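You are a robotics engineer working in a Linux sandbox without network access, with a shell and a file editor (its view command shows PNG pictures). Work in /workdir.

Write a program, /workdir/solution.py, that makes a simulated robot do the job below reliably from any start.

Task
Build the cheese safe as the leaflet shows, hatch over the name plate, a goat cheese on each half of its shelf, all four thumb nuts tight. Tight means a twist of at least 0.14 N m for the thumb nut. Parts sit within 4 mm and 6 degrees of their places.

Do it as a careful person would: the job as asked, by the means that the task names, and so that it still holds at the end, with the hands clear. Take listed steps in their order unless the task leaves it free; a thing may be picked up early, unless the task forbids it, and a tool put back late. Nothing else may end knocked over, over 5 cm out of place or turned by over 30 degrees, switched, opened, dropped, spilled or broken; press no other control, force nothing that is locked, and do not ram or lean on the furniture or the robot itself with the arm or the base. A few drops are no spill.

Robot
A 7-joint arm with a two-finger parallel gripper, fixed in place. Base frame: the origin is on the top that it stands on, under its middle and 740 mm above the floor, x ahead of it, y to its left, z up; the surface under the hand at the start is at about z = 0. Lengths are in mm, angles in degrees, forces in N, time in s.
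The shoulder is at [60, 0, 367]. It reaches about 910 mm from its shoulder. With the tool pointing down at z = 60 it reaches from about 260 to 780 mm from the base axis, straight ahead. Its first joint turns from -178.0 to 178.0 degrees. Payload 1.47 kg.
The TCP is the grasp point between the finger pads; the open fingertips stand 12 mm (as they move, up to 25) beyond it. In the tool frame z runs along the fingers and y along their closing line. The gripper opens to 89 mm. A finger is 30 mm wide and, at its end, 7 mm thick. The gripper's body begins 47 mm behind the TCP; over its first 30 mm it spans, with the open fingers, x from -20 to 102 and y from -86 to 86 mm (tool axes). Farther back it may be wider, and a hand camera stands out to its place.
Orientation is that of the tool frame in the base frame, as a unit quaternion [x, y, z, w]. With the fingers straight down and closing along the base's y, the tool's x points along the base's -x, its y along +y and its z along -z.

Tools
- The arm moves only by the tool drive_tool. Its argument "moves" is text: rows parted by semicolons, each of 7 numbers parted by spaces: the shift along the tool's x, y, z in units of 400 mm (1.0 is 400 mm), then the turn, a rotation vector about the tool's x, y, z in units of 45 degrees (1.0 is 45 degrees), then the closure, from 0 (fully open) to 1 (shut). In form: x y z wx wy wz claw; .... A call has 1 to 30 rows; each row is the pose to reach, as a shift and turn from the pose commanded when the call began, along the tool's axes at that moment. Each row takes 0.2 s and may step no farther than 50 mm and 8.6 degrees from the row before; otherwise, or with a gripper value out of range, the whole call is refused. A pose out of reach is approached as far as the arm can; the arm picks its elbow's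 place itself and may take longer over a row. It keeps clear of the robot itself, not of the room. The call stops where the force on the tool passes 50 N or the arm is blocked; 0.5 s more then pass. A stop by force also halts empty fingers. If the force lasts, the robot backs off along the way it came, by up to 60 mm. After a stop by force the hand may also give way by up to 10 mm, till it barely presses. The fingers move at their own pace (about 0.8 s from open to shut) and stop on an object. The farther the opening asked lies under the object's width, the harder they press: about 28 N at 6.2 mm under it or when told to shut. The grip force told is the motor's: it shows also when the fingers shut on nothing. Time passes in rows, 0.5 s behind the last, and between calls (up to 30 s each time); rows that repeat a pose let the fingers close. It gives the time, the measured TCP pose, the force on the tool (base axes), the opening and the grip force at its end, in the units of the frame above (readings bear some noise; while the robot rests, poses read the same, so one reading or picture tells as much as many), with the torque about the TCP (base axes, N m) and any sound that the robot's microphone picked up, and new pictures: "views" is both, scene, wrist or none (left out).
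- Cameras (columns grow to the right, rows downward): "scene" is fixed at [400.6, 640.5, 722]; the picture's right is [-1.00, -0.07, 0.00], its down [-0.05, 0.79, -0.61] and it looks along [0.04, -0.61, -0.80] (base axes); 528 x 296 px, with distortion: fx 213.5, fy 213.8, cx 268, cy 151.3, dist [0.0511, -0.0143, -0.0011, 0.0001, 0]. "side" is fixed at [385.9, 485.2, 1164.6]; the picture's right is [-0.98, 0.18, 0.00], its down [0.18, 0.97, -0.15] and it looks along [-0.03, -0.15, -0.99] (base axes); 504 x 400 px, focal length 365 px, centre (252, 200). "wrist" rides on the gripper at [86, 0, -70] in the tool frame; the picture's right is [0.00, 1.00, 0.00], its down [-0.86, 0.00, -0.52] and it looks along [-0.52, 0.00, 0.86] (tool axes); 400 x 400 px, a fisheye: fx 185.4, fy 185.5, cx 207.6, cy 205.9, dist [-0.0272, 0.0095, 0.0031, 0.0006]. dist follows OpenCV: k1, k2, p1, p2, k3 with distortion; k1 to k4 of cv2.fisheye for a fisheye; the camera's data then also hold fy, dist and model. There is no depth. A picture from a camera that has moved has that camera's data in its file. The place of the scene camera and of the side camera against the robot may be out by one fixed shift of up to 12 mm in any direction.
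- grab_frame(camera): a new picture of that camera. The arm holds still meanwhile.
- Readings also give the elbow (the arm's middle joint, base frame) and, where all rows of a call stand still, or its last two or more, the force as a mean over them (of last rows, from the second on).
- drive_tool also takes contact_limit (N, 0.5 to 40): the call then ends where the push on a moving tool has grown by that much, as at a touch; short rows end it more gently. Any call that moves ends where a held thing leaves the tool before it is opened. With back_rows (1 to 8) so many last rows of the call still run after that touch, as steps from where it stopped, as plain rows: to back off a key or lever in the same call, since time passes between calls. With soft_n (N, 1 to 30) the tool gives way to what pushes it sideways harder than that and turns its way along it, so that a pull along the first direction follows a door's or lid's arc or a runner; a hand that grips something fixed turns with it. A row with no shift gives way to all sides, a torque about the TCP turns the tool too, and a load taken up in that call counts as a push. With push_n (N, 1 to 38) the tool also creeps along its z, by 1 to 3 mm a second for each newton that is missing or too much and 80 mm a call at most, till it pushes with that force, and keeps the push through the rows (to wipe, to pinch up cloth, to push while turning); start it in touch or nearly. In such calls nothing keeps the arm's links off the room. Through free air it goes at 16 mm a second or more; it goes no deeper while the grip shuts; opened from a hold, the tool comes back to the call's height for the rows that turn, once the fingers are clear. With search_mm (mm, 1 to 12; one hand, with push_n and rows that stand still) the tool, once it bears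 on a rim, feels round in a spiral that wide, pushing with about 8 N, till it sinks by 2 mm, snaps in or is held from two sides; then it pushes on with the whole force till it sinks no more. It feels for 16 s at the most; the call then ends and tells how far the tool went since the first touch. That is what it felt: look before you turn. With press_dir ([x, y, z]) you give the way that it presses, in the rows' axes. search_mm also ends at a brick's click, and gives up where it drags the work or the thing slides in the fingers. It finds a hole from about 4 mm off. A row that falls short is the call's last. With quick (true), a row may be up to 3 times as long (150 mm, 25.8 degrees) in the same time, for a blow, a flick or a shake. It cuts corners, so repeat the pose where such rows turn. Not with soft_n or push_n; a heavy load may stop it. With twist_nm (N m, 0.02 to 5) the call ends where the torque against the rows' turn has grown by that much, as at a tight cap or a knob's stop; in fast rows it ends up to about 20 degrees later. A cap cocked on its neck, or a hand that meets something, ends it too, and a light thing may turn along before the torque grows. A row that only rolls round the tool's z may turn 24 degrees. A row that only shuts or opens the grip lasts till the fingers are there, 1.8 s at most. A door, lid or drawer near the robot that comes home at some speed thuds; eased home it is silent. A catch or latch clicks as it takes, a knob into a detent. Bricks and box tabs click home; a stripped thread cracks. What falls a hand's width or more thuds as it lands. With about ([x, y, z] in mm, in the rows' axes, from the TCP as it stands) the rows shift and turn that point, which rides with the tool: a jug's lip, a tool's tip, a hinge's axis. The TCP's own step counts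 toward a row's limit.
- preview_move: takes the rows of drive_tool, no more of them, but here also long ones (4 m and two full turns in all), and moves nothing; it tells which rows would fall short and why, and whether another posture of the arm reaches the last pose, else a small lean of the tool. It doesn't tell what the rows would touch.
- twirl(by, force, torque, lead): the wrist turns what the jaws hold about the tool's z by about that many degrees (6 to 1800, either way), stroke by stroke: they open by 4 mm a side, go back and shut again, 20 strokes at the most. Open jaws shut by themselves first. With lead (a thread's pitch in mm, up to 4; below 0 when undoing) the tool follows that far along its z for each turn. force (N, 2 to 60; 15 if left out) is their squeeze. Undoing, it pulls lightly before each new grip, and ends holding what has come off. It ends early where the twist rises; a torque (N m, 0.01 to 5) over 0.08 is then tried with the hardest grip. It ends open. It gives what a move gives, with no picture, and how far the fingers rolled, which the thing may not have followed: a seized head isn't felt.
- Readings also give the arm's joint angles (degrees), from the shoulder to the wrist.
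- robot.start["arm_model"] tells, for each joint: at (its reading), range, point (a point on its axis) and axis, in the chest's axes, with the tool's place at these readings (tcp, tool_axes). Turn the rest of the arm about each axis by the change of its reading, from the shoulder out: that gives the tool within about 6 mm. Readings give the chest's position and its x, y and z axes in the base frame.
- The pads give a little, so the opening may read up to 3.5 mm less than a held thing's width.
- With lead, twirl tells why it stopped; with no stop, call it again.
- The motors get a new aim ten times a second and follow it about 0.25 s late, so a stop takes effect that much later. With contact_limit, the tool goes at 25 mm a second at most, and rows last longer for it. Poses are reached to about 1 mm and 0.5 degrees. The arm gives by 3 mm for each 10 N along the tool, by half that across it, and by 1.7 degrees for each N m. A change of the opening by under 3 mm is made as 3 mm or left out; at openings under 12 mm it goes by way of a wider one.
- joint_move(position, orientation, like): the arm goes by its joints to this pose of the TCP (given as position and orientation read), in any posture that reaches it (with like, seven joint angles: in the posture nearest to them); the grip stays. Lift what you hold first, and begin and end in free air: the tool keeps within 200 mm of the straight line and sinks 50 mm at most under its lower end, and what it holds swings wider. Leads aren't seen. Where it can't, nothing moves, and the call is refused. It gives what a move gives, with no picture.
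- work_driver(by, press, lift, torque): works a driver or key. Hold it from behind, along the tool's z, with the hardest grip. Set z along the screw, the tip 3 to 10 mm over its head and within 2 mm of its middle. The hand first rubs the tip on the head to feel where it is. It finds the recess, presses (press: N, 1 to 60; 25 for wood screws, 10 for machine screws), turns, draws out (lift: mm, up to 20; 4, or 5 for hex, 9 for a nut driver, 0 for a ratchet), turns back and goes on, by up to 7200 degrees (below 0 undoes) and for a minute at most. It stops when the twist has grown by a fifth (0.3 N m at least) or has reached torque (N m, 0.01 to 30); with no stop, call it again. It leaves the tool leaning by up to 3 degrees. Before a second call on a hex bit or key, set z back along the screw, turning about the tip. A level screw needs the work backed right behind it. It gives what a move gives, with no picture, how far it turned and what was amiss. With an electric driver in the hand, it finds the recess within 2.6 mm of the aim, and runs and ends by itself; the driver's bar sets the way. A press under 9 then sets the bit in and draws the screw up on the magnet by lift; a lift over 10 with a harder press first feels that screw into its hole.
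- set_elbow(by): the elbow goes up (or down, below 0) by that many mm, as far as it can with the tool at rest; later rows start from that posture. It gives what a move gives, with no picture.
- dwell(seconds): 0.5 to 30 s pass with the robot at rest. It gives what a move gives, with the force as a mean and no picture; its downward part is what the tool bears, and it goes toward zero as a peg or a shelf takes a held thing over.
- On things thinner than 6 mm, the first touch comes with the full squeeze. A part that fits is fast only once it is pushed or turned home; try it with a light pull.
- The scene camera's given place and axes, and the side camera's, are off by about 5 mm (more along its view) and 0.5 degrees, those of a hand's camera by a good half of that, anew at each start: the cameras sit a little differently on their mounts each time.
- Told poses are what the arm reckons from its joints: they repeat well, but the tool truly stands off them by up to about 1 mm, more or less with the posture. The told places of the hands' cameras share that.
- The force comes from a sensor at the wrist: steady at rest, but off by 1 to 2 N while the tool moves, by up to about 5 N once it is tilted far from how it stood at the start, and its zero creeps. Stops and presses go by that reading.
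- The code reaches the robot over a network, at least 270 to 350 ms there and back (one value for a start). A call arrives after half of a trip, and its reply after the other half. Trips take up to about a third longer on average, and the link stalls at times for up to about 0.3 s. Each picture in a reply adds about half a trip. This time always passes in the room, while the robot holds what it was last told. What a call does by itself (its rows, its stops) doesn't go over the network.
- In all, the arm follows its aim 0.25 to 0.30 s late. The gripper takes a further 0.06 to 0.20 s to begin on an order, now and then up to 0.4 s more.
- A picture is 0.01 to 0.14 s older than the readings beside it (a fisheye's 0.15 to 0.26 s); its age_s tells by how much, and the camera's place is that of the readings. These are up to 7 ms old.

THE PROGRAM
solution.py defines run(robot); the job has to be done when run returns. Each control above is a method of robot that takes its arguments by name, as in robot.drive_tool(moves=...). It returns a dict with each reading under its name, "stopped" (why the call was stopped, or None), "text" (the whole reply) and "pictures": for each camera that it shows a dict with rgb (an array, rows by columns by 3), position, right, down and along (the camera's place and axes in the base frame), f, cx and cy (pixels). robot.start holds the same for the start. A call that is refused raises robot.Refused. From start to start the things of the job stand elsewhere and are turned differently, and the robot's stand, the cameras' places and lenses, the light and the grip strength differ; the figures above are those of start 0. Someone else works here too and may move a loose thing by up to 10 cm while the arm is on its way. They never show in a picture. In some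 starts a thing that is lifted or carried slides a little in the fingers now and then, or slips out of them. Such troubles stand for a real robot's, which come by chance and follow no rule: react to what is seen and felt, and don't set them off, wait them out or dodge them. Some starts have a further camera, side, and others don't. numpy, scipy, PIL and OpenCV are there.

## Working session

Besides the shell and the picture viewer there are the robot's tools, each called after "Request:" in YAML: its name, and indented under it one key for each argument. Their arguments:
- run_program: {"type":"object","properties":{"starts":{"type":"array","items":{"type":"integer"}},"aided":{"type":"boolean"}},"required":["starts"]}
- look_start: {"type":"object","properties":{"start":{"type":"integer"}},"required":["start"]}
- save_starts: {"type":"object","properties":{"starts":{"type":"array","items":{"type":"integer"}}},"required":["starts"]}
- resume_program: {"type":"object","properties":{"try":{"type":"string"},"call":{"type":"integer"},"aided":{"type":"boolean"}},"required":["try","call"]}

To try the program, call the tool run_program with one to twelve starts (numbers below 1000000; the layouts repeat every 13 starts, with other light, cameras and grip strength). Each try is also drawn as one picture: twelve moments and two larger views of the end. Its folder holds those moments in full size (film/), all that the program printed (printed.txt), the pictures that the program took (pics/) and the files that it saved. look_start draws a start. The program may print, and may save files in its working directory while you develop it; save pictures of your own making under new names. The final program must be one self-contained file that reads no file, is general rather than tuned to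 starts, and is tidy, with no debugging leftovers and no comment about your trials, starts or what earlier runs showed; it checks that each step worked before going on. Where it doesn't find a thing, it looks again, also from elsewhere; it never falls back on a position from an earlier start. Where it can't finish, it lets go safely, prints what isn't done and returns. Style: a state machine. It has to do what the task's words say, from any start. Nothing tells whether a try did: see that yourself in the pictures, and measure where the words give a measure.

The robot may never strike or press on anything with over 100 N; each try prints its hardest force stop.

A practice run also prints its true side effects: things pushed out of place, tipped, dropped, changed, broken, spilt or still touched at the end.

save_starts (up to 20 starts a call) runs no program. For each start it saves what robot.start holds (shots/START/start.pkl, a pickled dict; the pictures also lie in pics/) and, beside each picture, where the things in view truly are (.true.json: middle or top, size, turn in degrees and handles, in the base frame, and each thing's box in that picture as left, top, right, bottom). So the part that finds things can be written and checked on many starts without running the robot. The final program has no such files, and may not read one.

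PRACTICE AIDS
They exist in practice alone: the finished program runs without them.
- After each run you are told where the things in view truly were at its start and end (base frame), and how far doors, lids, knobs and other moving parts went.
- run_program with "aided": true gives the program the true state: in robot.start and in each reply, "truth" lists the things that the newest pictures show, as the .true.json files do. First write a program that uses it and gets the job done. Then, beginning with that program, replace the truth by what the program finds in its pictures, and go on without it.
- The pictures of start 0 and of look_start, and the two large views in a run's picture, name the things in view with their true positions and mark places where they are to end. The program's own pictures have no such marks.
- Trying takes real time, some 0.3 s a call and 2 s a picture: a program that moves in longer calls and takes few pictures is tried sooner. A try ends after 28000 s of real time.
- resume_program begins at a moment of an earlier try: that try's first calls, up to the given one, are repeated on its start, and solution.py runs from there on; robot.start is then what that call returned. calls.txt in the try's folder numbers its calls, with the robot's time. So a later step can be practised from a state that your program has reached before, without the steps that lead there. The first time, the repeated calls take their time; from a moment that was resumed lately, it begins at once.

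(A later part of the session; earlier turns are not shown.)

```bash
cd /workdir && cat src/h*.py src/i*.py src/j*.py
```

```text
# ---------------------------------------------------------------- driving the robot

FULLY_OPEN = 88.9
GIVE = np.r_[0.15, 0.15, 0.3, np.radians([1.7] * 3)]  # how the tool gives, along its axes, for a N or a N m


class Arm:
    """The robot's controls in terms of poses. `tool` is the commanded pose, reckoned as the camera's told place is."""

    def __init__(self, robot):
        self.robot, self.kinematics = robot, Kinematics(robot.start)
        self.mount, self.bias = np.eye(4), np.eye(4)
        self._read(robot.start)
        self.tool, self.asked = self.reading, self.opening

    def _read(self, reply):
        self.reading = pose(Rotation.from_quat(reply['orientation']).as_matrix(), reply['position'])
        self.posture = np.array(reply['joint angles'], float)
        self.wrench = np.r_[reply['force'], reply['wrist_torque']]
        self.opening, self.squeeze, self.stopped = reply['opening'], reply['finger_force'], reply.get('stopped')

    def _call(self, control, target=None, **arguments):
        """Runs a control that is to bring the tool to the target. Returns whether it did."""
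        try:
            reply = control(**arguments)
        except self.robot.Refused as refusal:
            raise Trouble(f'a move was refused: {refusal}') from refusal
        self._read(reply)
        reached = self.reading @ self.bias
        arrived = target is not None and not self.stopped and all(np.less(apart(reached, target), (8, 4)))
        self.tool = target if arrived else reached
        return arrived

    def attempt(self, *targets, step=25.0, **options):
        """Moves the tool straight through the targets, in rows of `step` at most. Returns whether it got there."""
        rows, last = [], self.tool
        for target in targets:
            distance, turning = apart(last, target)
            n = max(1, math.ceil(distance / step - 0.01), math.ceil(turning / min(6, step)))
            rows += [blend(last, target, (i + 1) / n) for i in range(n)]
            last = target
        closure = np.clip(1 - self.asked / FULLY_OPEN, 0, 1)
        for batch in (rows[i:i + 30] for i in range(0, len(rows), 30)):
            twists = [untwist(inverse(self.tool) @ row) / np.repeat([400, math.pi / 4], 3) for row in batch]
            moves = '; '.join(' '.join(f'{value:.6f}' for value in (*row, closure)) for row in twists)
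            if not self._call(self.robot.drive_tool, batch[-1], moves=moves, **options):
                return False
        return True

    def move(self, *targets, **options):
        if not self.attempt(*targets, **options):
            raise Trouble(self.stopped or 'the arm fell short')

    def grip(self, opening):
        self.asked = opening
        self.move(self.tool)

    def swing(self, postures):
        """Turns the joints through the postures, in legs so short that the tool's path is the planned one."""
        for a, b in zip(postures, postures[1:]):
            for q in np.linspace(a, b, 1 + math.ceil((np.abs(b - a) / (45, 30, 45, 35, 60, 45, 120)).max()))[1:]:
                target = self.kinematics.chain(q)[0][0]
                if not self._call(self.robot.joint_move, target, position=target[:3, 3].tolist(), like=q.tolist(),
                                  orientation=Rotation.from_matrix(target[:3, :3]).as_quat().tolist()):
                    raise Trouble(self.stopped or 'the arm fell short')

    def twirl(self, **arguments):
        self._call(self.robot.twirl, **arguments)
        self.asked = self.opening

    def look(self):
        view = View(self.robot.grab_frame(camera='wrist')['pictures']['wrist'], self.opening, self.mount)
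        self.tool, self.bias = view.tool, inverse(self.reading) @ view.tool
        return view

    def deflection(self, wrench):
        """The twist by which the tool gives to a force and a torque, these in the room's axes."""
        return GIVE * (wrench.reshape(2, 3) @ self.tool[:3, :3]).ravel()


def lattice(pitches, reaches):
    """Offsets (x, y, yaw) on a grid with these pitches, nearest first, within an ellipsoid with these half axes."""
    axes = [np.arange(-int(reach / pitch), int(reach / pitch) + 1) * pitch for pitch, reach in zip(pitches, reaches)]
    spots = np.array(list(itertools.product(*axes)))
    away = np.linalg.norm(spots / np.maximum(reaches, 1e-6), axis=1)
    return [flat(*spots[i]) for i in np.argsort(away, kind='stable')[1:] if away[i] <= 1.01]


class Feeler:
    """Lowers a held part by touch. The part is told to be at `place @ offset @ part`, where `offset` is found on the way."""

    def __init__(self, arm, held, place):
        self.arm, self.held, self.place, self.zero = arm, held, place, arm.wrench
        self.offset, self.part = LEVEL, inverse(place) @ arm.tool @ held

    @property
    def force(self):
        """The force on the part, in the axes of its place."""
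        return (self.arm.wrench - self.zero)[:3] @ self.place[:3, :3]

    @property
    def height(self):
        """How high the part truly is over its place."""
        return (self.offset @ self.part)[2, 3] + GIVE[2] * self.force[2]

    def go(self, *parts, offset=None, **options):
        self.offset, self.part = self.offset if offset is None else offset, parts[-1]
        self.arm.move(*(self.place @ self.offset @ part @ inverse(self.held) for part in parts), **options)

    def relax(self):
        """Lets the offset follow the forces from the side."""
        wrench = (self.arm.wrench - self.zero) * (1, 1, 0, 1, 1, 1)
        wrench -= np.clip(wrench, *np.outer((-1, 1), np.repeat([0.3, 0.025], 3)))
        eased = self.arm.tool @ twist(self.arm.deflection(wrench))
        self.offset = inverse(self.place) @ eased @ self.held @ inverse(self.part)

    def lower(self, goal, step, touch, offsets=(), pivot=(0, 0, 0)):
        """Moves the part to `goal` step by step. Where it lands on something, tries the offsets. Returns whether it got there."""
        start, corners = self.part, np.array([[-LONG, 0, 0], [LONG, 0, 0]])
        n = max(1, math.ceil(np.abs(apply(goal, corners) - apply(start, corners))[:, 2].max() / step))
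        for i in range(1, n + 1):
            self.relax()
            self.go(blend(start, goal, i / n), step=max(step / 2, 2))
            if self.force[2] > touch and not self._search(offsets, pivot, touch):
                return False
        return True

    def _search(self, offsets, pivot, touch):
        landed, origin, lift = self.part, self.offset, shift(z=0.5 * self.force[2] + 0.8)
        deeper = shift(z=min(0, 0.3 * (self.force[2] - touch) - 0.45)) @ landed
        for offset in offsets:
            here, there = inverse(about(pivot, offset) @ origin) @ self.offset, about(pivot, offset) @ origin
            self.go(here @ lift @ landed, here @ lift @ landed, lift @ landed, lift @ landed, deeper, offset=there)
            if self.force[2] < 0.8 * touch:
                return True
        return False

    def nudge(self, direction, farthest, touch, back):
        """Shifts the part sideways till it bears on something, then back by `back`."""
        for _ in range(math.ceil(farthest / 0.7)):
            self.go(self.part, offset=shift(*0.7 * direction) @ self.offset)
            if -self.force @ direction > touch:
                break
        self.relax()
        self.go(self.part, offset=shift(*-back * direction) @ self.offset)

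    def unload(self):
        self.relax()
        self.go(shift(z=GIVE[2] * max(self.force[2] - 0.5, 0)) @ self.part)


# ---------------------------------------------------------------- what stands where

FIXTURES = (BASE, ROOF, SHELF, RACK, TRAY, LEAFLET, BOARD)
SMALL_PARTS = {POST: 4, CHEESE: 2, NUT: 4}
# the least support with which a thing counts as seen from close by
SEEN = {BASE: 0.4, RACK: 0.35, ROOF: 0.4, SHELF: 0.4, POST: 0.5, CHEESE: 0.4, NUT: 0.4, LONG_SCREEN: 0.35, SHORT_SCREEN: 0.35, HATCH: 0.35}


class Room:
    """The things that are known, and leads to small parts that still want a close look."""

    def __init__(self):
        self.things, self.leads, self.maps = [], [], None

    def all(self, shape):
        return [thing for thing in self.things if thing.shape is shape]

    def one(self, shape):
        return next(iter(self.all(shape)), None)

    def besides(self, thing):
        return [other for other in self.things if other is not thing and other.carrier is not thing]

    def put(self, thing, T):
        """Moves a thing and what it carries."""
        motion = T @ inverse(thing.pose)
        for part in with_riders(thing, self.things):
            part.pose = motion @ part.pose

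    def find_fixtures(self, views):
        maps = Maps(views, (200, 0), 860, 4)
        for shape in FIXTURES:
            if not self.one(shape):
                found = [(score + fit(thing, nearest_views(views, thing.middle, 6), self.things, (6, 4, 3, 2)), thing)
                         for score, thing in search(shape, maps, self.things, 4)]
                score, thing = max(found, key=lambda pair: pair[0], default=(0, None))
                note('fixture', shape.name, [round(pair[0], 2) for pair in found], thing and thing.pose[:2, 3])
                if score > 0.7:
                    self.things.append(thing)
                    self.things += [Thing(panel, thing.pose @ rack_seat(x), thing) for x, panel in zip(RACK_SLOTS, RACKED) if shape is RACK]

    def find_leads(self, views):
        """Notes where the small parts that are still missing may be, the likeliest first."""
        middles = np.array([thing.middle[:2] for thing in self.things if thing.shape is not LEAFLET])
        low, high = middles.min(0), middles.max(0)
        self.maps, self.leads = Maps(views, (low + high) / 2, (high - low).max() / 2 + 280, 2.5), []
        for shape, count in SMALL_PARTS.items():
            if len(self.all(shape)) < count:
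                found = search(shape, self.maps, [STAND] + self.things, 10)
                if shape is not POST:
                    found = [(score * (0.2 + self.maps.colour_at('wood', 0, thing.middle + oval(40, 40, 0)).mean()), thing) for score, thing in found]
                else:
                    found = [(0.2 * score + self._best(thing, [thing.pose], nearest_views(views, thing.middle, 5)), thing) for score, thing in found]
                leads = []
                for _, thing in sorted(found, key=lambda pair: -pair[0]):
                    if len(leads) < count + 3 and not any(collide(thing, lead) for lead in leads):
                        leads.append(thing)
                note('leads', shape.name, [(round(score, 2), thing.middle.round()) for score, thing in found if thing in leads])
                self.leads += leads

    def next_lead(self):
        """The likeliest place of a missing part where no known thing is."""
        self.leads = [lead for lead in self.leads if len(self.all(lead.shape)) < SMALL_PARTS[lead.shape]
                      and not any(collide(lead, thing) for thing in self.things)]
        return self.leads.pop(0) if self.leads else None

    def _best(self, thing, guesses, views):
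        """Moves the thing to the best fit among the guessed poses and their variants. Returns its support."""
        fits = []
        for guess in guesses:
            for T in variants(Thing(thing.shape, guess)):
                self.put(thing, T)
                fits.append((settle(thing, views, self.things), thing.pose))
        score, T = max(fits, key=lambda pair: pair[0])
        self.put(thing, T)
        return score

    def refind(self, thing, views):
        """Measures a thing in close views, where it was or else near by. Returns whether they show it."""
        if thing.carrier:
            seen = self.refind(thing.carrier, views)
            return seen and fit(thing, views, self.things, (3, 2, 1.5), SEATED, thing.pose) > SEEN[thing.shape]
        known, others = thing.pose, self.besides(thing)
        score = self._best(thing, [known], views)
        if score < SEEN[thing.shape] + 0.2:
            taken = [STAND] + others + [lead for lead in self.leads if not collide(lead, Thing(thing.shape, known))]
            guesses = [found.pose for _, found in search(thing.shape, Maps(views, thing.middle, 150 + thing.shape.radius, 2.5), taken, 2)]
            if thing.shape is BASE:
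                guesses = [T if T[:3, 0] @ known[:3, 0] > 0 else T @ turn(Z, 180) for T in guesses]
            score = self._best(thing, [thing.pose] + guesses, views)
        note('refind', thing.shape.name, round(score, 2), thing.middle.round(1), np.round(apart(known, thing.pose), 1))
        if score < SEEN[thing.shape]:
            self.put(thing, known)
        return score >= SEEN[thing.shape]

    def in_place(self, thing, views):
        """Whether the views show a part where it has been put, measured against what carries it."""
        fit(thing.carrier, views, self.things, (3, 2, 1.5), ((2, 2, 0.7), (0.15, 0.15, 0.7)))
        seen, loose = Thing(thing.shape, thing.pose), thing.shape is CHEESE
        score = fit(seen, views, self.besides(thing), (4, 3, 2, 1.5), ((6, 6, 2), (1, 1, 0.01)) if loose else ((2, 2, 3), (1, 1, 2)))
        distance, turning = apart(thing.pose, seen.pose)
        note('placed', thing.shape.name, round(score, 2), vp(inverse(thing.pose) @ seen.pose))
        if loose and score > SEEN[CHEESE]:
            thing.pose = seen.pose
        return score > SEEN[thing.shape] and distance < (10 if loose else 3) and turning < 4

    def bare_spots(self, radius, thing):
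        """Places on the table, within easy reach, where the survey showed nothing and no other thing stands."""
        grid = np.array(list(itertools.product(np.arange(-300.0, 800, 20), np.arange(-700.0, 700, 20), [0])))
        reach = np.linalg.norm(grid[:, :2] - SHOULDER[:2], axis=1)
        grid, reach = grid[(reach > 230) & (reach < 700)], reach[(reach > 230) & (reach < 700)]
        around = grid[:, None] + np.vstack([oval(radius + 25, radius + 25, 0), oval(radius / 2, radius / 2, 0, 6)])
        wood = self.maps.colour_at('wood', 0, around).min(1)
        room = np.min([other.distance(grid + (0, 0, z)) for other in [STAND] + self.besides(thing) for z in (4, 60)], 0) - radius
        cost = np.abs(reach - 450) / 150 + np.clip(110 - room, 0, None) / 25 + np.linalg.norm(grid - thing.middle, axis=1) / 400
        spots = []
        for i in np.argsort(cost):
            if wood[i] > 0.4 and room[i] > 12 and all(np.linalg.norm(grid[i] - spot) > 45 for spot in spots):
                spots.append(grid[i])
        return spots


def rack_seat(x):
    return flat(x, 0, -90, SLOT_FLOOR)


def name_plate_score(base, views, others):
    """How much more like a pale plate the middle of the base's -y side looks than that of its +y side."""
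    plate = [(x, -86.5, z) for x in range(-28, 29, 7) for z in (12, 17)]
    slate = [(side * x, -86.5, 14) for side in (1, -1) for x in range(46, 80, 7)]
    scores = []
    for T in (base.pose, base.pose @ turn(Z, 180)):
        points, total, weights = apply(T, plate + slate), 0.0, 0.05
        for view in views:
            ray, pixels = view.eye - points.mean(0), view.project(points)
            on, beside = np.split(view.shows(pixels) & view.open_to(points, others), [len(plate)])
            if unit(ray) @ T[:3, 1] < -0.3 and on.mean() > 0.5 and beside.mean() > 0.3:
                blue = np.split(view.sample(pixels)[:, 2] / view.light, [len(plate)])
                weight = (unit(ray) @ T[:3, 1] * 300 / np.linalg.norm(ray)) ** 2
                total, weights = total + weight * (blue[0][on].mean() - blue[1][beside].mean()), weights + weight
        scores.append(total / weights)
    note('facing', np.round(scores, 2))
    return scores[0] - scores[1]


# ---------------------------------------------------------------- joints made by touch

HOVER = 9.0  # how high a part waits over the first thing that it could meet


def come_to_rest(feeler, touch=3.0, tolerance=2.6):
    """Lowers the part until it is borne. Returns whether that is at the height of its place."""
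    borne = not feeler.lower(shift(z=-2 * tolerance), 1.2, touch)
    note('rest', borne, round(feeler.height, 1), feeler.force.round(1))
    return borne and abs(feeler.height) < tolerance


def seat_post(feeler, entry):
    """Over the rod and into the socket. The post is left to the outside of its play, which gives the panels more room."""
    if not (feeler.lower(shift(z=entry - 9), 1.5, 7, lattice((2.5, 2.5, 1), (6, 6, 0))) and feeler.lower(shift(z=9), 8, 7)
            and feeler.lower(shift(z=2), 1, 2.5, lattice((0.8, 0.8, 2), (1.7, 1.7, 6.5)))):
        return False
    feeler.nudge(-unit(X + Y), 3.5, 1.2, 0)
    return come_to_rest(feeler)


def seat_panel(feeler, entry, half, start, slant, inward):
    """The lower corner on the camera's side goes into its groove, `inward` of its place, and on to the groove's bottom.
    Then the other corner, which was `slant` higher, comes down."""
    lead = np.sign(apply(inverse(feeler.held), CAMERA[:3, 3])[0])
    corner, sway = (lead * half, 0, 0), math.degrees(0.7 / (2 * half))
    slanted = about(corner, turn(Y, lead * math.degrees(slant / (2 * half))))
    feeler.go(shift(z=start + 5) @ slanted, offset=shift(-lead * inward))
    if not feeler.lower(shift(z=entry - 4) @ slanted, 1, 0.9, lattice((1.8, 0.7, 1), (3.7, 2.9, 0))):
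        return False
    feeler.nudge(lead * X, 8, 0.9, 0.2)
    return (feeler.lower(shift(z=entry - 4), 1, 0.9, lattice((0.6, 1, sway), (1.3, 0, 5.2 * sway)), corner)
            and feeler.lower(shift(z=entry - 10), 1.5, 2, lattice((0.6, 1, sway), (1.3, 0, 3.2 * sway)), corner)
            and feeler.lower(shift(z=5), 5, 12) and come_to_rest(feeler, feeler.force[2] + 6, 5))


def seat_plate(feeler, entry):
    """The shelf between the posts, or the roof onto the rods."""
    return (feeler.lower(shift(z=entry - 6), 1, 1.0, lattice((0.8, 0.8, 0.45), (2.5, 2.5, 1.4)))
            and feeler.lower(shift(z=4), 5, 9) and come_to_rest(feeler, max(4.0, feeler.force[2] + 2)))


def seat_nut(feeler, entry):
    """Onto the tip of the rod, as far as it goes without turning."""
    if not feeler.lower(shift(z=entry - 1.5), 0.8, 3, lattice((1.2, 1.2, 1), (3.7, 3.7, 0))):
        return False
    feeler.lower(shift(z=-2), 0.8, 3)
    note('nut at', round(feeler.height, 1), feeler.force.round(1))
    return True


def seat(feeler, shape, goal):
    """Brings the held part from its hover to rest at the goal. Returns whether it is there."""
    if shape is CHEESE:
        feeler.lower(shift(z=-1.5), 1.5, 0.6)
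        return abs(feeler.height) < 7
    if not goal.carrier:
        return come_to_rest(feeler, 1.0, 6)
    if shape is POST:
        return seat_post(feeler, goal.entry)
    if shape is NUT:
        return seat_nut(feeler, goal.entry)
    if shape in (SHELF, ROOF):
        return seat_plate(feeler, goal.entry)
    if shape is HATCH and goal.job:
        return seat_panel(feeler, SOCKET_FLOOR + POST_HEIGHT - DECK, LONG, goal.entry, 6.5, 0.8)
    return seat_panel(feeler, goal.entry, shape.high[0], goal.entry, 12, 2)
```

```bash
cd /workdir && cat src/k*.py
```

```text
# ---------------------------------------------------------------- the job

class Job:
    """A part's place on the base, and the height at which the part first meets what is built."""

    def __init__(self, name, shape, seat, meets):
        self.name, self.shape, self.seat, self.entry = name, shape, seat, meets - seat[2, 3]
        self.part = None


def leaflet_steps():
    shelf, top = DECK + SCREEN_HEIGHT, SOCKET_FLOOR + POST_HEIGHT
    upper, nuts = shelf + SHELF_PLATE, top + ROOF_PLATE
    corners = list(zip(('front left', 'front right', 'back right', 'back left'), CORNERS, range(0, 360, 90)))

    def screens(tier, z):
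        return [Job(f'{tier} back screen', LONG_SCREEN, flat(0, ROD_Y, 0, z), top),
                Job(f'{tier} left screen', SHORT_SCREEN, flat(-ROD_X, 0, 90, z), top),
                Job(f'{tier} right screen', SHORT_SCREEN, flat(ROD_X, 0, 90, z), top)]

    return [[Job(f'{name} post', POST, flat(a * ROD_X, b * ROD_Y, yaw, SOCKET_FLOOR), ROD_TOP) for name, (a, b), yaw in corners],
            screens('lower', DECK),
            [Job('shelf', SHELF, shift(z=shelf), top)],
            [Job(f'{name} cheese', CHEESE, shift(x, 0, upper), upper) for name, x in (('left', -45), ('right', 45))],
            screens('upper', upper),
            [Job('roof', ROOF, shift(z=top), ROD_TOP)],
            [Job(f'{name} nut', NUT, shift(a * ROD_X, b * ROD_Y, nuts), ROD_TOP) for name, (a, b), _ in corners],
            [Job('hatch', HATCH, shift(0, -ROD_Y, DECK), nuts + NUT_HEIGHT)]]


class Goal(namedtuple('Goal', 'job carrier seat rest entry')):
    """Where a thing is to go: `seat` is an upright frame on the carrier or the table, `rest` the thing's pose in it."""

    @property
    def frame(self):
        return self.carrier.pose @ self.seat if self.carrier else self.seat

    @property
    def place(self):
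        return self.frame @ self.rest


State = enum.Enum('State', 'SURVEY INSPECT ORIENT CHOOSE LOCATE GRASP CARRY INSERT TIGHTEN RELEASE CHECK RECOVER PARK SEEK REVIEW RETIRE DONE')
SURVEY_HEIGHT = 325.0
MOST_SURVEYS, MOST_SETBACKS, MOST_TROUBLES = 6, 9, 60
TIGHT = 0.2  # N m; the task asks for 0.14


class Builder:
    """The state machine. Each state is a method that returns the next state or raises Trouble."""

    def __init__(self, robot):
        self.arm, self.room, self.steps = Arm(robot), Room(), leaflet_steps()
        self.planner = Planner(self.arm.kinematics)
        self.thing = self.plan = self.held = None  # the thing at hand, the plan for it, and its pose in the tool's frame
        self.way = None  # the way out into free air, while the hand is down among things
        self.views, self.surveys, self.oriented = [], 0, False
        self.setbacks, self.troubles = Counter(), 0

    def run(self, state=State.SURVEY):
        while state is not State.DONE:
            checkpoint(self, state)
            try:
                state = getattr(self, state.name.lower())()
            except Trouble as trouble:
                print(f'{state.name.lower()}: {trouble}')
                self.troubles += 1
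                state = State.RECOVER if self.troubles < MOST_TROUBLES else State.RETIRE

    # ---- moving and looking

    @property
    def load(self):
        """The grasp as it truly is, if something is held."""
        return None if self.held is None else self.plan.pick.grasp._replace(tool=inverse(self.held))

    def obstacles(self, without=None):
        return Obstacles([thing for thing in self.room.things + self.room.leads if thing is not without])

    def travel(self, posture):
        self.withdraw()
        self.arm.swing(self.planner.swing(self.arm.posture, posture, self.obstacles(), self.arm.opening, self.load))

    def withdraw(self, **options):
        """Goes out into free air, from where the tool stands, alongside the planned way."""
        if self.way:
            points = np.array(self.way.tools)[:, :3, 3]
            nearest = np.linalg.norm(points - self.arm.tool[:3, 3], axis=1).argmin()
            self.arm.move(*(shift(*point - points[nearest]) @ self.arm.tool for point in points[nearest + 1:]), **options)
            self.way = None

    def look_at(self, target, least_height, count=2, views=()):
        """The given views and more of a point, each from another side."""
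        views = list(views)
        for _ in range(count):
            posture = self.planner.viewpoint(target, self.obstacles(), self.arm.opening, self.arm.posture, least_height,
                                             [view.eye for view in views], self.load)
            if posture is not None:
                self.travel(posture)
                views.append(self.arm.look())
        return views

    def measure_load(self, view):
        """Finds how the thing sits in the fingers, where it may have slid or swung. Returns it as it is in the view."""
        fits, pad = [], view.tool @ shift(z=14)
        for slide, swing in ((0, 0), (0, 4), (0, -4), (5, 0), (5, 6), (5, -6), (0, 10), (0, -10), (10, 0)):
            thing = Thing(self.thing.shape, pad @ shift(z=slide) @ turn(Y, swing) @ shift(z=-14) @ self.held)
            score = fit(thing, [view], self.room.things, (6, 4, 2.5, 1.5), ((1.5, 0.6, 2), (0.9, 3, 0.9)), pad)
            fits.append((score - 0.004 * sum(apart(view.tool @ self.held, thing.pose)), thing))
        score, thing = max(fits, key=lambda pair: pair[0])
        note('in hand', round(score, 2), vp(inverse(pad) @ thing.pose @ self.plan.pick.grasp.tool @ shift(z=14)), self.arm.opening, [round(f[0], 2) for f in fits])
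        self.held = inverse(view.tool) @ thing.pose
        return thing

    def holds(self):
        grasp = self.plan.pick.grasp
        return self.arm.squeeze > 0.5 if grasp.shape is CHEESE else abs(self.arm.opening - grasp.width - 0.5) < 3

    def check_grip(self):
        if not self.holds():
            raise Trouble(f'the fingers do not hold the {self.thing.shape.name}')

    # ---- planning

    @property
    def open_jobs(self):
        """What is left of the first step that is not finished."""
        return next((jobs for step in self.steps if (jobs := [job for job in step if not job.part])), [])

    def direct_plan(self, thing, things, jobs, patience=0.5):
        """A plan that takes the thing to the place of one of the jobs."""
        goals = [Goal(job, self.room.one(BASE), job.seat, mirror, job.entry) for job in jobs if job.shape is thing.shape
                 for mirror in thing.shape.mirrors if mirror[2, 2] > 0]
        return self.planner.carry(thing, fitting_grasps(thing.shape), goals, things, patience) if upright(thing) else None

    def loose_parts(self, shapes):
        built = [job.part for step in self.steps for job in step]
        return [thing for thing in self.room.things if thing.shape in shapes and thing not in built and self.setbacks[thing] < MOST_SETBACKS]

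    def shut_in(self, thing):
        """Whether a part could no longer be taken once the safe is built up to the step that wants it."""
        base, coming = self.room.one(BASE), []
        for step in self.steps:
            coming += [Thing(job.shape, base.pose @ job.seat) for job in step if not job.part]
            if step[0].shape is thing.shape:
                break
        things = Obstacles(self.room.besides(thing) + coming)
        return not any(self.planner.access(grasp, thing.pose, things) for grasp in moving_grasps(thing))

    def standing_places(self, thing):
        """Lists of goals, a list for each place, where a thing may be put down upright."""
        shape = thing.shape
        if shape in RACKED:
            rack = self.room.one(RACK)
            seats = [rack_seat(x) for x, panel in zip(RACK_SLOTS, RACKED) if panel.high[0] == shape.high[0]]
            return [[Goal(None, rack, seat, mirror, RACK_TOP - SLOT_FLOOR) for mirror in shape.mirrors] for seat in seats
                    if all(other.distance(apply(rack.pose @ seat, shape.middle)) > 0 for other in self.room.things)]
        rests = [turn(Z, yaw) @ mirror for yaw in range(0, 360, 30) for mirror in (shape.mirrors if shape is POST else [LEVEL])]
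        return [[Goal(None, None, shift(*spot), rest, 0) for rest in rests] for spot in self.room.bare_spots(shape.high[1], thing)[:8]]

    def lying_places(self, thing):
        """Lists of goals where a post or a nut may be laid down."""
        shape = thing.shape
        rests = [lying(shape, shape.high[0]) @ turn(Z, roll) for roll in range(0, 360, 90 if shape is POST else 30)]
        return [[Goal(None, None, flat(*spot[:2], yaw), rest, 0) for yaw in range(0, 360, 45) for rest in rests]
                for spot in (self.room.bare_spots(shape.radius, thing)[:4] if shape in (POST, NUT) else ())]

    def make_plan(self, thing, detours=True):
        """A plan that puts the thing in its place, or else one that brings it nearer to such a plan."""
        things = self.obstacles(thing)
        plan = self.direct_plan(thing, things, self.open_jobs)
        if plan or not detours:
            return plan
        grasps = [grasp for grasp in moving_grasps(thing) if self.planner.access(grasp, thing.pose, things)]
        jobs = [job for step in self.steps for job in step if not job.part]
        for goals in self.standing_places(thing) if grasps else ():
            plan = self.planner.carry(thing, grasps, goals, things, 1.0)
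            if plan and self.direct_plan(standing(thing.shape, plan.goal.place), things, jobs, 99):
                return plan
        for goals in self.lying_places(thing) if grasps else ():
            plan = self.planner.carry(thing, grasps, goals, things, 2.0)
            if plan:
                return plan
        return None

    def reroute(self, goals):
        """Plans anew to take the load, as it is held now, to the first of the goals that it can go to."""
        things = self.obstacles()
        for goal in goals:
            put = self.planner.access(self.load, goal.place, things)
            if put:
                self.plan = self.plan._replace(put=put, goal=goal)
                return True
        return False

    # ---- states

    def survey(self):
        """Looks over the whole table from two arcs."""
        arm, self.thing, self.surveys = self.arm, None, self.surveys + 1
        if self.surveys > MOST_SURVEYS:
            return State.RETIRE
        arm.grip(FULLY_OPEN)
        if not self.room.things:
            arm.move(shift(z=max(0, SURVEY_HEIGHT - arm.tool[2, 3])) @ arm.tool)
        things, views, side = self.obstacles(), [], (-1) ** self.surveys
        for radius, headings in ((340, np.arange(120, -125, -20)), (560, np.arange(-120, 145, 15))):
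            for heading in headings + 5 * (self.surveys - 1):
                tool = flat(*SHOULDER[:2], heading) @ downward((radius, 0, SURVEY_HEIGHT), 90 * side, 15)
                posture = next((q for q in arm.kinematics.postures(tool) if self.planner.room(q, things, FULLY_OPEN) > SWING_ROOM), None)
                if posture is not None:
                    self.travel(posture)
                    views.append(arm.look())
            side = -side
        if not self.room.things:
            calibrate(views)
        self.room.find_fixtures(views)
        if not all(self.room.one(shape) for shape in (BASE, ROOF, SHELF, RACK)):
            return State.SURVEY
        if not self.oriented:
            calibrate(views, [thing for thing in self.room.things if thing.shape in (BASE, ROOF, SHELF, TRAY)])
            note('mount', vp(arm.mount))
        self.room.find_leads(views)
        self.views = views
        return State.INSPECT

    def inspect(self):
        """Takes a close look at one lead."""
        lead = self.room.next_lead()
        if not lead:
            if any(len(self.room.all(shape)) < count for shape, count in SMALL_PARTS.items()):
                return State.SURVEY
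            return State.CHOOSE if self.oriented else State.ORIENT
        self.room.leads.append(lead)
        views = self.look_at(lead.middle, CRUISE if len(self.room.all(POST)) < 4 else 130)
        self.room.leads.pop()
        if views and self.room.refind(lead, views):
            self.room.things.append(lead)
        return State.INSPECT

    def orient(self):
        """Finds the side of the base with the name plate."""
        base, views = self.room.one(BASE), self.views
        for side in (1, -1, 0):
            score = name_plate_score(base, views, self.room.things)
            if abs(score) > 0.12:
                base.pose, self.oriented = base.pose @ turn(Z, 0 if score > 0 else 180), True
                return State.CHOOSE
            views = views + self.look_at(apply(base.pose, (0, 150 * side, 0)), CRUISE, 3 * abs(side))
        print('the front of the base cannot be told')
        return State.SURVEY

    def choose(self):
        """Picks the next part: one that the safe would shut in, else one that can go straight to its place, else any of the step."""
        if not self.open_jobs:
            return State.REVIEW
        parts = sorted(self.loose_parts([job.shape for job in self.open_jobs]),
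                       key=lambda thing: (self.setbacks[thing] // 3, np.linalg.norm(thing.middle - self.arm.tool[:3, 3])))
        for things, detours in ((filter(self.shut_in, self.loose_parts([SHELF, ROOF, *SMALL_PARTS])), True), (parts, False), (parts, True)):
            for self.thing in things:
                if self.make_plan(self.thing, detours):
                    return State.LOCATE
        print('no part of this step can be taken')
        return State.RETIRE

    def locate(self):
        """Measures the thing at hand from close by, and plans its move."""
        thing = self.thing
        self.views = self.look_at(thing.middle, 130)
        if not self.views or not self.room.refind(thing, self.views):
            return State.SEEK
        self.plan = self.make_plan(thing)
        if not self.plan:
            raise Trouble(f'the {thing.shape.name} cannot be taken as it lies')
        note('plan', thing.shape.name, self.plan.goal.job and self.plan.goal.job.name, 'cost %.1f' % self.plan.cost, vp(self.plan.pick.grasp.tool), self.plan.goal.place[:3, 3].round())
        return State.GRASP

    def grasp(self):
        """Goes down to the thing, takes a last look at it, grips it and lifts it."""
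        arm, thing, pick = self.arm, self.thing, self.plan.pick
        grasp = pick.grasp
        arm.grip(grasp.opening)
        self.travel(pick.empty.posture)
        self.way = pick.empty
        arm.move(*pick.empty.tools[:2:-1])
        view = arm.look()
        if thing.carrier:
            fit(thing, [view] + self.views, self.room.things, (3, 2, 1.5), SEATED, thing.pose)
        else:
            settle(thing, [view, view] + self.views, self.room.things, (3, 2, 1.5))
        score = support(thing, [view], self.room.things, 1.5)
        note('last look', round(score, 2), np.round(apart(thing.pose, pick.place), 1))
        if score < 0.8 * SEEN[thing.shape] or apart(thing.pose, pick.place)[0] > 8:
            raise Trouble(f'the {thing.shape.name} is not where it was')
        tool = thing.pose @ grasp.tool
        arm.move(shift(*0.9 * (pick.empty.tools[3] - pick.empty.tools[0])[:3, 3]) @ tool)
        if not arm.attempt(tool, step=4, contact_limit=5):
            raise Trouble(f'the fingers met something at the {thing.shape.name}')
        zero = arm.wrench
        for opening in (54, 50.5, 47) if thing.shape is CHEESE else (0,):
            arm.grip(opening)
            if arm.squeeze > 2:
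                break
        note('grip', arm.opening, arm.squeeze, (arm.wrench - zero).round(2))
        if thing.shape is NUT and abs(arm.opening - 16) < 1.5:
            thing.pose = thing.pose @ about(NUT.middle, turn(X, 180))
            raise Trouble('the nut has its neck where its head was taken to be')
        self.check_grip()
        self.held, self.way = inverse(grasp.tool), pick.loaded
        self.room.things.remove(thing)
        arm.move(arm.tool @ twist(arm.deflection((arm.wrench - zero) * (1, 1, 0, 0, 0, 0))))
        self.withdraw(step=12)
        self.check_grip()
        return State.CARRY

    def carry(self):
        """Brings the thing to a hover over its goal, measuring both as it comes near."""
        arm, goal, put = self.arm, self.plan.goal, self.plan.put
        self.travel(put.loaded.posture)
        hover = goal.entry + HOVER
        for reaches in ((6, 4, 3, 2), (3, 2, 1.5), (2, 1.5)):
            self.check_grip()
            view = arm.look()
            load = self.measure_load(view)
            if goal.carrier:
                before = goal.carrier.pose
                score = fit(goal.carrier, [view], self.room.things + [load], reaches, ((2, 2, 0.7), (0.15, 0.15, 0.7)))
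                note('carrier', round(score, 2), vp(inverse(before) @ goal.carrier.pose))
                if score < SEEN[goal.carrier.shape] and not self.room.refind(goal.carrier, self.look_at(goal.carrier.middle, CRUISE)):
                    raise Trouble(f'the {goal.carrier.shape.name} is not where it was')
            tool = goal.place @ inverse(self.held)
            if np.any(np.greater(apart(tool, put.loaded.tools[0]), (8, 4))) or not np.array_equal(arm.tool, view.tool):
                self.withdraw()
                if not self.reroute([goal]):
                    raise Trouble(f'the {load.shape.name} cannot go to its place as it is held')
                self.setbacks[self.thing] += 0.5
                return State.CARRY if self.setbacks[self.thing] < MOST_SETBACKS else State.PARK
            target, self.way = shift(z=hover) @ tool, put.loaded
            off = apart(arm.tool, target)[0]
            rises = [(T - put.loaded.tools[0])[:3, 3] for T in put.loaded.tools[::-1]]
            arm.move(*[shift(*rise) @ tool for rise in rises if hover + 5 < rise[2] < arm.tool[2, 3] - tool[2, 3] + 5], target, step=15)
            if off < 2.5:
                break
        return State.INSERT

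    def insert(self):
        arm, goal, thing = self.arm, self.plan.goal, self.thing
        feeler = Feeler(arm, self.held @ inverse(goal.rest), goal.frame)
        seated = seat(feeler, thing.shape, goal)
        note('seat', seated, 'height %.1f' % feeler.height, vp(feeler.offset), feeler.force.round(1))
        if not seated:
            raise Trouble(f'the {thing.shape.name} does not go in')
        self.check_grip()
        if thing.shape is NUT and goal.job:
            return State.TIGHTEN
        feeler.unload()
        return State.RELEASE

    def tighten(self):
        for _ in range(3):
            reply = self.arm.robot.twirl(by=1800, force=20, torque=TIGHT, lead=1.0)
            self.arm._read(reply)
            self.arm.tool, self.arm.asked = self.arm.reading @ self.arm.bias, self.arm.opening
            note('twirl', self.arm.tool[:3, 3], [line for line in reply['text'].split('\n') if not line.startswith(('clock', 'position', 'orient', 'joint a', 'elbow', 'chest', 'truth'))])
            if self.arm.stopped:
                break
        return State.RELEASE

    def release(self):
        goal, thing, put = self.plan.goal, self.thing, self.plan.put
        self.held, self.way = None, put.empty
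        thing.pose, thing.carrier = standing(thing.shape, goal.place).pose, goal.carrier
        self.room.things.append(thing)
        self.arm.grip(put.grasp.opening)
        self.withdraw()
        if goal.job:
            return State.CHECK
        self.setbacks[thing] += 1
        return State.LOCATE if self.setbacks[thing] < MOST_SETBACKS else State.CHOOSE

    def check(self):
        """Looks whether the part has stayed in its place; if in doubt, from more sides."""
        thing, job, views = self.thing, self.plan.goal.job, [self.arm.look()]
        for more in (0, 2):
            views = self.look_at(thing.middle, CRUISE, more, views)
            if self.room.in_place(thing, views):
                job.part = thing
                return State.CHOOSE
        raise Trouble(f'the {job.name} is not in its place')

    def recover(self):
        """Backs the hand out. What it still holds is tried again or put down, what it has lost is looked for."""
        arm, thing = self.arm, self.thing
        self.setbacks[thing] += 1
        arm.move(arm.tool)
        if self.held is not None and self.holds():
            self.withdraw(step=8)
            return State.CARRY if self.setbacks[thing] % 3 >= 1 else State.PARK
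        lost = self.held is not None
        if lost:
            self.drop()
        if self.way:
            arm.grip(max(arm.opening, self.plan.pick.grasp.opening))
            self.withdraw(step=8)
        return State.SEEK if lost else State.CHOOSE if thing and self.oriented else State.INSPECT

    def drop(self):
        """Takes a lost load to be back where it came from, in its goal, or else on the table under the hand."""
        thing, plan, here = self.thing, self.plan, self.arm.tool @ self.held
        if np.linalg.norm((here - plan.pick.place)[:2, 3]) < 30:
            thing.pose = plan.pick.place
        elif np.linalg.norm((here - plan.goal.place)[:2, 3]) < 30:
            thing.pose, thing.carrier = standing(thing.shape, plan.goal.place).pose, plan.goal.carrier
        else:
            thing.pose, thing.carrier = shift(*(here - plan.pick.place)[:2, 3]) @ plan.pick.place, None
        self.room.things.append(thing)
        self.held = None

    def park(self):
        """Plans to put the load down, so that it can be taken anew."""
        thing = self.thing
        places = self.standing_places(thing) + self.lying_places(thing)
        if thing.shape in (ROOF, SHELF):
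            places.append([Goal(None, None, levelled(self.plan.pick.place), LEVEL, 0)])
        if self.setbacks[thing] < 2 * MOST_SETBACKS and self.reroute(itertools.chain(*places)):
            return State.CARRY
        return State.RETIRE

    def seek(self):
        """Looks from higher up for a thing that is not where it was; failing that, over the whole table."""
        thing = self.thing
        self.setbacks[thing] += 0.5
        views = self.look_at(thing.middle, CRUISE, 3)
        if views and self.room.refind(thing, views):
            return State.CHOOSE
        if views and thing.carrier and thing.shape not in RACKED:
            thing.carrier = None
            if self.room.refind(thing, views):
                return State.CHOOSE
        print(f'the {thing.shape.name} is lost from sight')
        self.room.things.remove(thing)
        return State.SURVEY

    def review(self):
        return State.RETIRE

    def retire(self):
        """Lets go, takes the hand away and says how things stand."""
        arm = self.arm
        try:
            if self.held is not None:
                arm.attempt(shift(z=-lowest(arm.tool, arm.opening, self.load)) @ arm.tool, step=4, contact_limit=3)
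                arm.grip(self.plan.pick.grasp.opening)
                self.held, self.way = None, None
                arm.move(arm.tool @ shift(z=-BACK_OFF))
            self.withdraw()
            arm.attempt(shift(z=max(0, CRUISE + 60 - lowest(arm.tool, arm.opening))) @ arm.tool)
        except Trouble as trouble:
            print(f'retire: {trouble}')
        undone = [job.name for step in self.steps for job in step if not job.part]
        print('not done: ' + ', '.join(undone) if undone else 'the cheese safe is built')
        return State.DONE


def standing(shape, T):
    """The thing at that pose, with a post's z axis taken upward."""
    return Thing(shape, T @ POST.mirrors[1] if shape is POST and T[2, 2] < -0.5 else T)


def run(robot):
    Builder(robot).run()
```

```bash
cd /workdir && cat dev/dry.py dev/hook.py dev/build.sh dev/common.py dev/t46.py dev/replay.py; ls runs | tail -30
```

```text
# dry run of the planning: perfect vision, perfect joints
exec(open('/workdir/dev/common.py').read())
class FakeView:
    def __init__(s,T): s.tool=T; s.eye=apply(T,CAMERA[:3,3])
LOG=[]
def note(*a):
    if a[0]=='plan': LOG.append(a)
def _attempt(s,*targets,step=25,**o):
    for T in targets:
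        n=int(apart(s.tool,T)[0]/20+apart(s.tool,T)[1]/5)+1;A=s.tool
        for i in range(n):
            q,ok=s.kinematics.solve(blend(A,T,(i+1)/n),s.posture,15,False)
            if apart(s.kinematics.chain(q)[0][0],blend(A,T,(i+1)/n))[0]>2: s.stopped=None;return False
            s.posture=q[0];s.tool=blend(A,T,(i+1)/n)
    return True
def _swing(s,P): s.posture=np.array(P[-1]);s.tool=s.kinematics.chain(s.posture)[0][0];s.legs=getattr(s,'legs',0)+len(P)-1
def _grip(s,o): s.asked=o;s.opening=max(o,B.plan.pick.grasp.width if B.plan and o<B.plan.pick.grasp.width else 0);s.squeeze=3 if s.opening>o else 0
Arm.attempt,Arm.swing,Arm.grip,Arm.look=_attempt,_swing,_grip,lambda s:FakeView(s.tool)
fit=settle=support=lambda *a,**k:0.8
Room.refind=Room.in_place=lambda *a:True
Builder.measure_load=lambda s,v:Thing(s.thing.shape,v.tool@s.held)
Builder.tighten=lambda s:State.RELEASE
def seat(f,shape,goal): f.go(LEVEL);return True
class Wood:
    def __init__(s,o,st,m): s.origin,s.step,s.m=o,st,m.astype(np.float32)
    def colours(s,*a): return s.m
    colour_at=Maps.colour_at
def world(n):
    global B
    B=load_state('/workdir/dev/w/%d_s.pkl'%n)[0];B.room.maps=Wood(*pickle.load(open('/workdir/dev/w/%d.pkl'%n,'rb')));B.steps=leaflet_steps();return B
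def dry(n,seed=0,flip=False):
    b=world(n);rng=np.random.default_rng(seed);LOG.clear();t0=time.process_time()
    if flip: b.room.one(BASE).pose=b.room.one(BASE).pose@turn(Z,180)
    for t in b.room.all(NUT) if seed else (): t.pose=about(t.middle,turn(Z,rng.uniform(0,360)))@t.pose
    def checkpoint(b,st):
        if st is State.RETIRE or st is State.REVIEW: raise SystemExit
    globals()['checkpoint']=checkpoint
    try: b.run(State.CHOOSE)
    except SystemExit: pass
    print(n,'cpu %.0f'%(time.process_time()-t0),' '.join(('%s'%a[1].split()[0][:4] if a[2] else '>'+a[1][:4])+a[3][5:] for a in LOG),'LEFT',[j.name for j in b.open_jobs],flush=True)
    if b.open_jobs:
        m,b.room.maps,b.views=b.room.maps,None,[];save_state(b,State.CHOOSE,'/workdir/dev/w/%d_f.pkl'%n);b.room.maps=m
def failed(n):
    global B
    B=load_state('/workdir/dev/w/%d_f.pkl'%n)[0];B.room.maps=Wood(*pickle.load(open('/workdir/dev/w/%d.pkl'%n,'rb')));return B
if __name__=='__main__' and sys.argv[0].endswith('dry.py'):
    for a in sys.argv[1:]: dry(*map(int,a.split(',')))


# ================= development hook (not part of the final program)
import pickle, os, time, sys, json
np.set_printoptions(precision=2, suppress=True, linewidth=200)
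SHAPES = {k: v for k, v in list(globals().items()) if isinstance(v, Shape)}
DEV = dict(calls=0, clock=0, folder=os.getcwd(), t0=time.process_time(), log=[], pics={}, truth={})
def vp(T):
    v = untwist(T); return np.r_[v[:3], np.degrees(v[3:])].round(2)
def fmt(a):
    if isinstance(a, (list, tuple, np.ndarray)): return '(' + ' '.join(fmt(x) for x in a) + ')'
    return '%g' % round(float(a), 2) if isinstance(a, (float, np.floating)) else str(a)
def note(*a): print('  [%d]' % DEV['calls'], *map(fmt, a))
class Proxy:
    def __init__(s, robot): s.r, s.start, s.Refused = robot, robot.start, robot.Refused
    def __getattr__(s, name):
        def call(**kw):
            DEV['calls'] += 1
            try: d = getattr(s.r, name)(**kw)
            except s.r.Refused as e:
                DEV['log'].append((DEV['calls'], name, kw, str(e))); raise
            DEV['clock'] = d.get('clock', DEV['clock'])
            for c in d.get('pictures', {}).values(): c['call'] = DEV['calls']
            DEV['log'].append((DEV['calls'], name, kw, {k: v for k, v in d.items() if k != 'pictures'}))
            t = d.get('text', '')
            for line in t.split('\n'):
                if 'sound' in line.lower(): note('!!', line[:100])
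            if d.get('stopped'): note('stopped', name, d['stopped'][:110])
            return d
        return call
_view_init = View.__init__
def _init(self, picture, opening, mount):
    _view_init(self, picture, opening, mount); self.source = picture.get('source') or (RUN_TAG, picture.get('call'))
    DEV['pics'][self.source[1]] = opening
View.__init__ = _init
@functools.cache
def picture_index(tag):
    import glob
    folder = os.path.dirname(glob.glob('/workdir/runs/*/tag_' + tag)[0])
    calls = [c for c, name, kw, d in pickle.load(open(folder + '/log.pkl', 'rb'))[0] if name == 'grab_frame']
    files = sorted(glob.glob(folder + '/pics/*_wrist.png'), key=lambda f: int(os.path.basename(f).split('_')[0]))
    return dict(zip(calls, files[-len(calls):]))
def find_picture(source):
    f = picture_index(source[0])[source[1]]
    c = json.load(open(f[:-3] + 'json')); c['rgb'] = cv2.imread(f)[:, :, ::-1]; c['source'] = source; return c
class Saver(pickle.Pickler):
    def persistent_id(s, o):
        if isinstance(o, Shape): return next((('shape', k) for k, v in SHAPES.items() if v is o), None)
        if isinstance(o, View): return ('view', o.source, o.opening)
        if isinstance(o, Maps): return ('maps', [(v.source, v.opening) for v in o.views], o.origin + (o.size - 1) / 2 * o.step, o.size * o.step / 2 - 0.01, o.step)
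        if isinstance(o, Proxy): return ('robot',)
        if isinstance(o, type) and o.__name__ in globals(): return ('class', o.__name__)
        if o is s.mount: return ('mount',)
class Loader(pickle.Unpickler):
    def persistent_load(s, i):
        def view(source, opening):
            if source not in s.cache: s.cache[source] = View(find_picture(source), opening, s.mount)
            return s.cache[source]
        if i[0] == 'shape': return SHAPES[i[1]]
        if i[0] == 'class': return globals()[i[1]]
        if i[0] == 'view': return view(*i[1:])
        if i[0] == 'maps': return Maps([view(*v) for v in i[1]], *i[2:])
        return s.robot if i[0] == 'robot' else s.mount
def save_state(b, state, path):
    with open(path, 'wb') as f:
        pickle.dump((b.arm.mount, state.name, DEV['calls']), f); s = Saver(f); s.mount = b.arm.mount; s.dump(b)
def load_state(path, robot=None):
    with open(path, 'rb') as f:
        mount, state, DEV['calls'] = pickle.load(f); s = Loader(f); s.mount, s.robot, s.cache = mount, robot, {}
        return s.load(), State[state]
def checkpoint(b, state):
    if not RUN_TAG: return
    print('%s call %d t %.0f cpu %.0f' % (state.name, DEV['calls'], DEV['clock'], time.process_time() - DEV['t0']), flush=True)
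    os.makedirs('st', exist_ok=True); save_state(b, state, 'st/%d_%s.pkl' % (DEV['calls'], state.name))
    if STOP(b, state): raise SystemExit
RUN_TAG, RESUME = None, {}
def STOP(b, state): return False
def run(robot):
    global RUN_TAG
    import glob, io, contextlib, traceback
    robot = Proxy(robot)
    out = open('trace.txt', 'w', buffering=1)
    RUN_TAG = 'x%d_%d' % (time.time_ns(), os.getpid())
    open('tag_' + RUN_TAG, 'w').close()
    with contextlib.redirect_stdout(out):
        try:
            if 'arm_model' in robot.start and not RESUME: Builder(robot).run()
            else:
                path = RESUME['path'] if 'path' in RESUME else min(RESUME['paths'], key=lambda p: np.linalg.norm(load_state(p)[0].arm.posture - robot.start['joint angles']))
                b, state = load_state(path, robot); b.run(State[RESUME['state']] if 'state' in RESUME else state)
        except SystemExit: pass
        except Exception: traceback.print_exc(file=out)
    pickle.dump((DEV['log'], DEV['pics']), open('log.pkl', 'wb')); out.close()
    L = open('trace.txt').read().split('\n')
    import resource
    print('\n'.join([l[:110] for l in L[:-3] if l[:1].islower()][-4:] + [l[:110] for l in L[-3:]]), resource.getrusage(0).ru_maxrss // 1000, 'MB')
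#!/bin/bash
# development build: sources + hook + optional extra python text
cd /workdir; cat src/*.py dev/hook.py > solution.py; echo "$1" >> solution.py; python -c "import ast;ast.parse(open('solution.py').read())"
import sys,pickle,glob,json,time; sys.path.insert(0,'/workdir/dev')
from mont import mont
import os
for f in sorted(glob.glob('/workdir/src/*.py'))+['/workdir/dev/viz.py','/workdir/dev/hook.py']: exec(compile(open(f).read(),f,'exec'))
np.set_printoptions(precision=2,suppress=True,linewidth=160)
def survey(n):
    f=glob.glob(f'/workdir/runs/00[67]_start{n}/log.pkl')[0]; L=[l for l in pickle.load(open(f,'rb')) if l['name'][0]=='s']
    mount=np.eye(4); T={}
    for l in L:
        for t in l['truth']: T[(t['name'],tuple(t['centre']))]=t
    return [View(l['cam'],l['opening'],mount) for l in L],list(T.values())
def state(run,call):
    fs=sorted(glob.glob('/workdir/runs/%s/st/*.pkl'%run),key=lambda f:(int(os.path.basename(f).split('_')[0]),os.path.getmtime(f)))
    return load_state([f for f in fs if int(os.path.basename(f).split('_')[0])<=call][-1])[0]
def pic(run,call,mount):
    tag=glob.glob('/workdir/runs/%s/tag_*'%run)[0].split('tag_')[1];op=pickle.load(open('/workdir/runs/%s/log.pkl'%run,'rb'))[1]
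    call=min(picture_index(tag),key=lambda k:abs(k-call));return View(find_picture((tag,call)),op[call],mount)

def why(pl,g,place,K,O=None):
    O=O or Obstacles(K);tool=place@g.tool;th=Thing(g.shape,place)
    if tool[2,2]>.1: return 'up'
    def blame(T,op):
        if lowest(T,op)<LEAST_ROOM: return 'table'
        return min(K+[STAND],key=lambda k:hand_at(T,op).distance(k.skin).min()).shape.name[:5]
    if O.hand_room(tool,g.opening)<LEAST_ROOM: return blame(tool,g.opening)
    if hand_at(tool,g.opening).distance(th.skin).min()<1.5: return 'self'
    backs=[[shift(*d*BACK_OFF*i/3)@tool for i in range(4)] for d in (-tool[:3,2],Z)]
    backs=[b for b in backs if all(O.hand_room(T,g.opening)>LEAST_ROOM and hand_at(T,g.opening).distance(th.skin).min()>1.5 for T in b)]
    if not backs: return 'back'
    lift=pl._lift(tool,g,O)
    if not lift: return 'lift'
    P=pl.arm.postures(tool)
    if not P: return 'ik'
    o='arm'
    for q in P:
        if O.arm_room(pl.arm.balls(q)[0][0],tool,g.opening)<ARM_ROOM: continue
        if not pl.leave(q,lift,O,g.width,g): o='loaded';continue
        if not any(pl.leave(q,b,O,g.opening,left=th) for b in backs): o='empty';continue
        return 'ok'
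    return o
def plan_view(K,c,half=260,px=520,extra=()):
    im=np.full((px,px,3),255,np.uint8);s=px/2/half
    P=np.vstack([k.skin for k in K+[STAND]]);P=P[np.argsort(P[:,2])]
    col=cv2.applyColorMap(np.clip(P[:,2]*1.3,0,255).astype(np.uint8)[:,None],cv2.COLORMAP_JET)[:,0,::-1]
    def uv(p): return (int((p[0]-c[0])*s+px/2),int(px/2-(p[1]-c[1])*s))
    for p,k in zip(P,col): cv2.circle(im,uv(p),1,k.tolist(),-1)
    for E in extra:
        for p in E: cv2.circle(im,uv(p),1,(0,0,0),-1)
    return im
exec(open('/workdir/dev/common.py').read())
ims=[]
for n,cam in ((0,'scene'),(0,'side'),(1,'scene'),(3,'scene'),(5,'scene'),(9,'scene')):
    S=pickle.load(open('shots/%d/start.pkl'%n,'rb'));k=Kinematics(S);c=S['pictures'][cam];R=np.array([c['right'],c['down'],c['along']]);p=np.array(c['position'])
    K=np.array([[c['f'],0,c['cx']],[0,c.get('fy',c['f']),c['cy']],[0,0,1.]])
    def proj(P): return cv2.projectPoints((np.atleast_2d(P)-p)@R.T,np.zeros(3),np.zeros(3),K,np.array(c.get('dist') or [0]*5,float))[0][:,0]
    s=4;im=cv2.resize(c['rgb'],None,fx=s,fy=s,interpolation=cv2.INTER_CUBIC)
    B=np.vstack([k.balls(S['joint angles'])[0][0],SHOULDER,(60,0,160)]);U=[]
    for b,r in zip(B,np.r_[ARM_RADII,100,72]):
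        d=unit(b-p);a=unit(np.cross(d,Z));e=np.cross(d,a);t=np.linspace(0,6.3,40)[:,None]
        u=(proj(b+r*(a*np.cos(t)+e*np.sin(t)))*s).astype(np.int32);cv2.polylines(im,[u],False,(255,0,0),1,cv2.LINE_AA);U.append(u)
    U=np.vstack(U);lo=np.maximum(U.min(0)-20,0);hi=U.max(0)+20;im=im[lo[1]:hi[1],lo[0]:hi[0]]
    ims.append(cv2.resize(im,None,fx=480/max(im.shape),fy=480/max(im.shape),interpolation=cv2.INTER_AREA))
mont(ims,'v/a.png',3,1)
# offline: run the survey on the recorded replies of a run; saves the state after it to dev/sv/<layout>.pkl
exec(open('/workdir/dev/common.py').read())
class Replay:
    class Refused(Exception): pass
    def __init__(s,run):
        n=int(run.split('start')[1]); s.start=pickle.load(open('/workdir/shots/%d/start.pkl'%(n%13),'rb'))
        s.L=pickle.load(open('/workdir/runs/%s/log.pkl'%run,'rb'))[0]; s.tag=glob.glob('/workdir/runs/%s/tag_*'%run)[0].split('tag_')[1]
def survey_state(run):
    r=Replay(run); b=load_state('/workdir/runs/%s/st/0_SURVEY.pkl'%run,r)[0]
    op=pickle.load(open('/workdir/runs/%s/log.pkl'%run,'rb'))[1]; I=sorted(picture_index(r.tag))
    n=next((i+1 for i in range(len(I)-1) if i>20 and I[i+1]-I[i]>3),len(I))
    V=[View(find_picture((r.tag,c)),op[c],b.arm.mount) for c in I[:n]]
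    calibrate(V); b.room.find_fixtures(V)
    calibrate(V,[t for t in b.room.things if t.shape in (BASE,ROOF,SHELF,TRAY)])
    b.room.find_leads(V); b.views=V; b.surveys=1
    b.arm._read([d for c,nm,kw,d in r.L if c<=I[n-1] and isinstance(d,dict) and 'position' in d][-1]); b.arm.tool=V[-1].tool; b.arm.asked=FULLY_OPEN
    return b
if __name__=='__main__' and len(sys.argv)>1:
    os.makedirs('/workdir/dev/sv',exist_ok=True)
    for run in sys.argv[1:]:
        print('==',run); b=survey_state(run); name_plate_score(b.room.one(BASE),b.views,b.room.things)
        b.arm.robot=None; save_state(b,State.INSPECT,'/workdir/dev/sv/%d.pkl'%(int(run.split('start')[1])%13))
007_start9
008_start2
009_start2
010_start2
011_start2
012_start2
013_start2
014_start2
015_start2
016_start2
017_start2
018_start2
019_start2
020_start2
021_start11
021_start12
021_start2
021_start8
022_start26
022_start27
022_start28
022_start29
022_start30
022_start31
022_start32
022_start33
022_start34
022_start35
022_start36
022_start37
```

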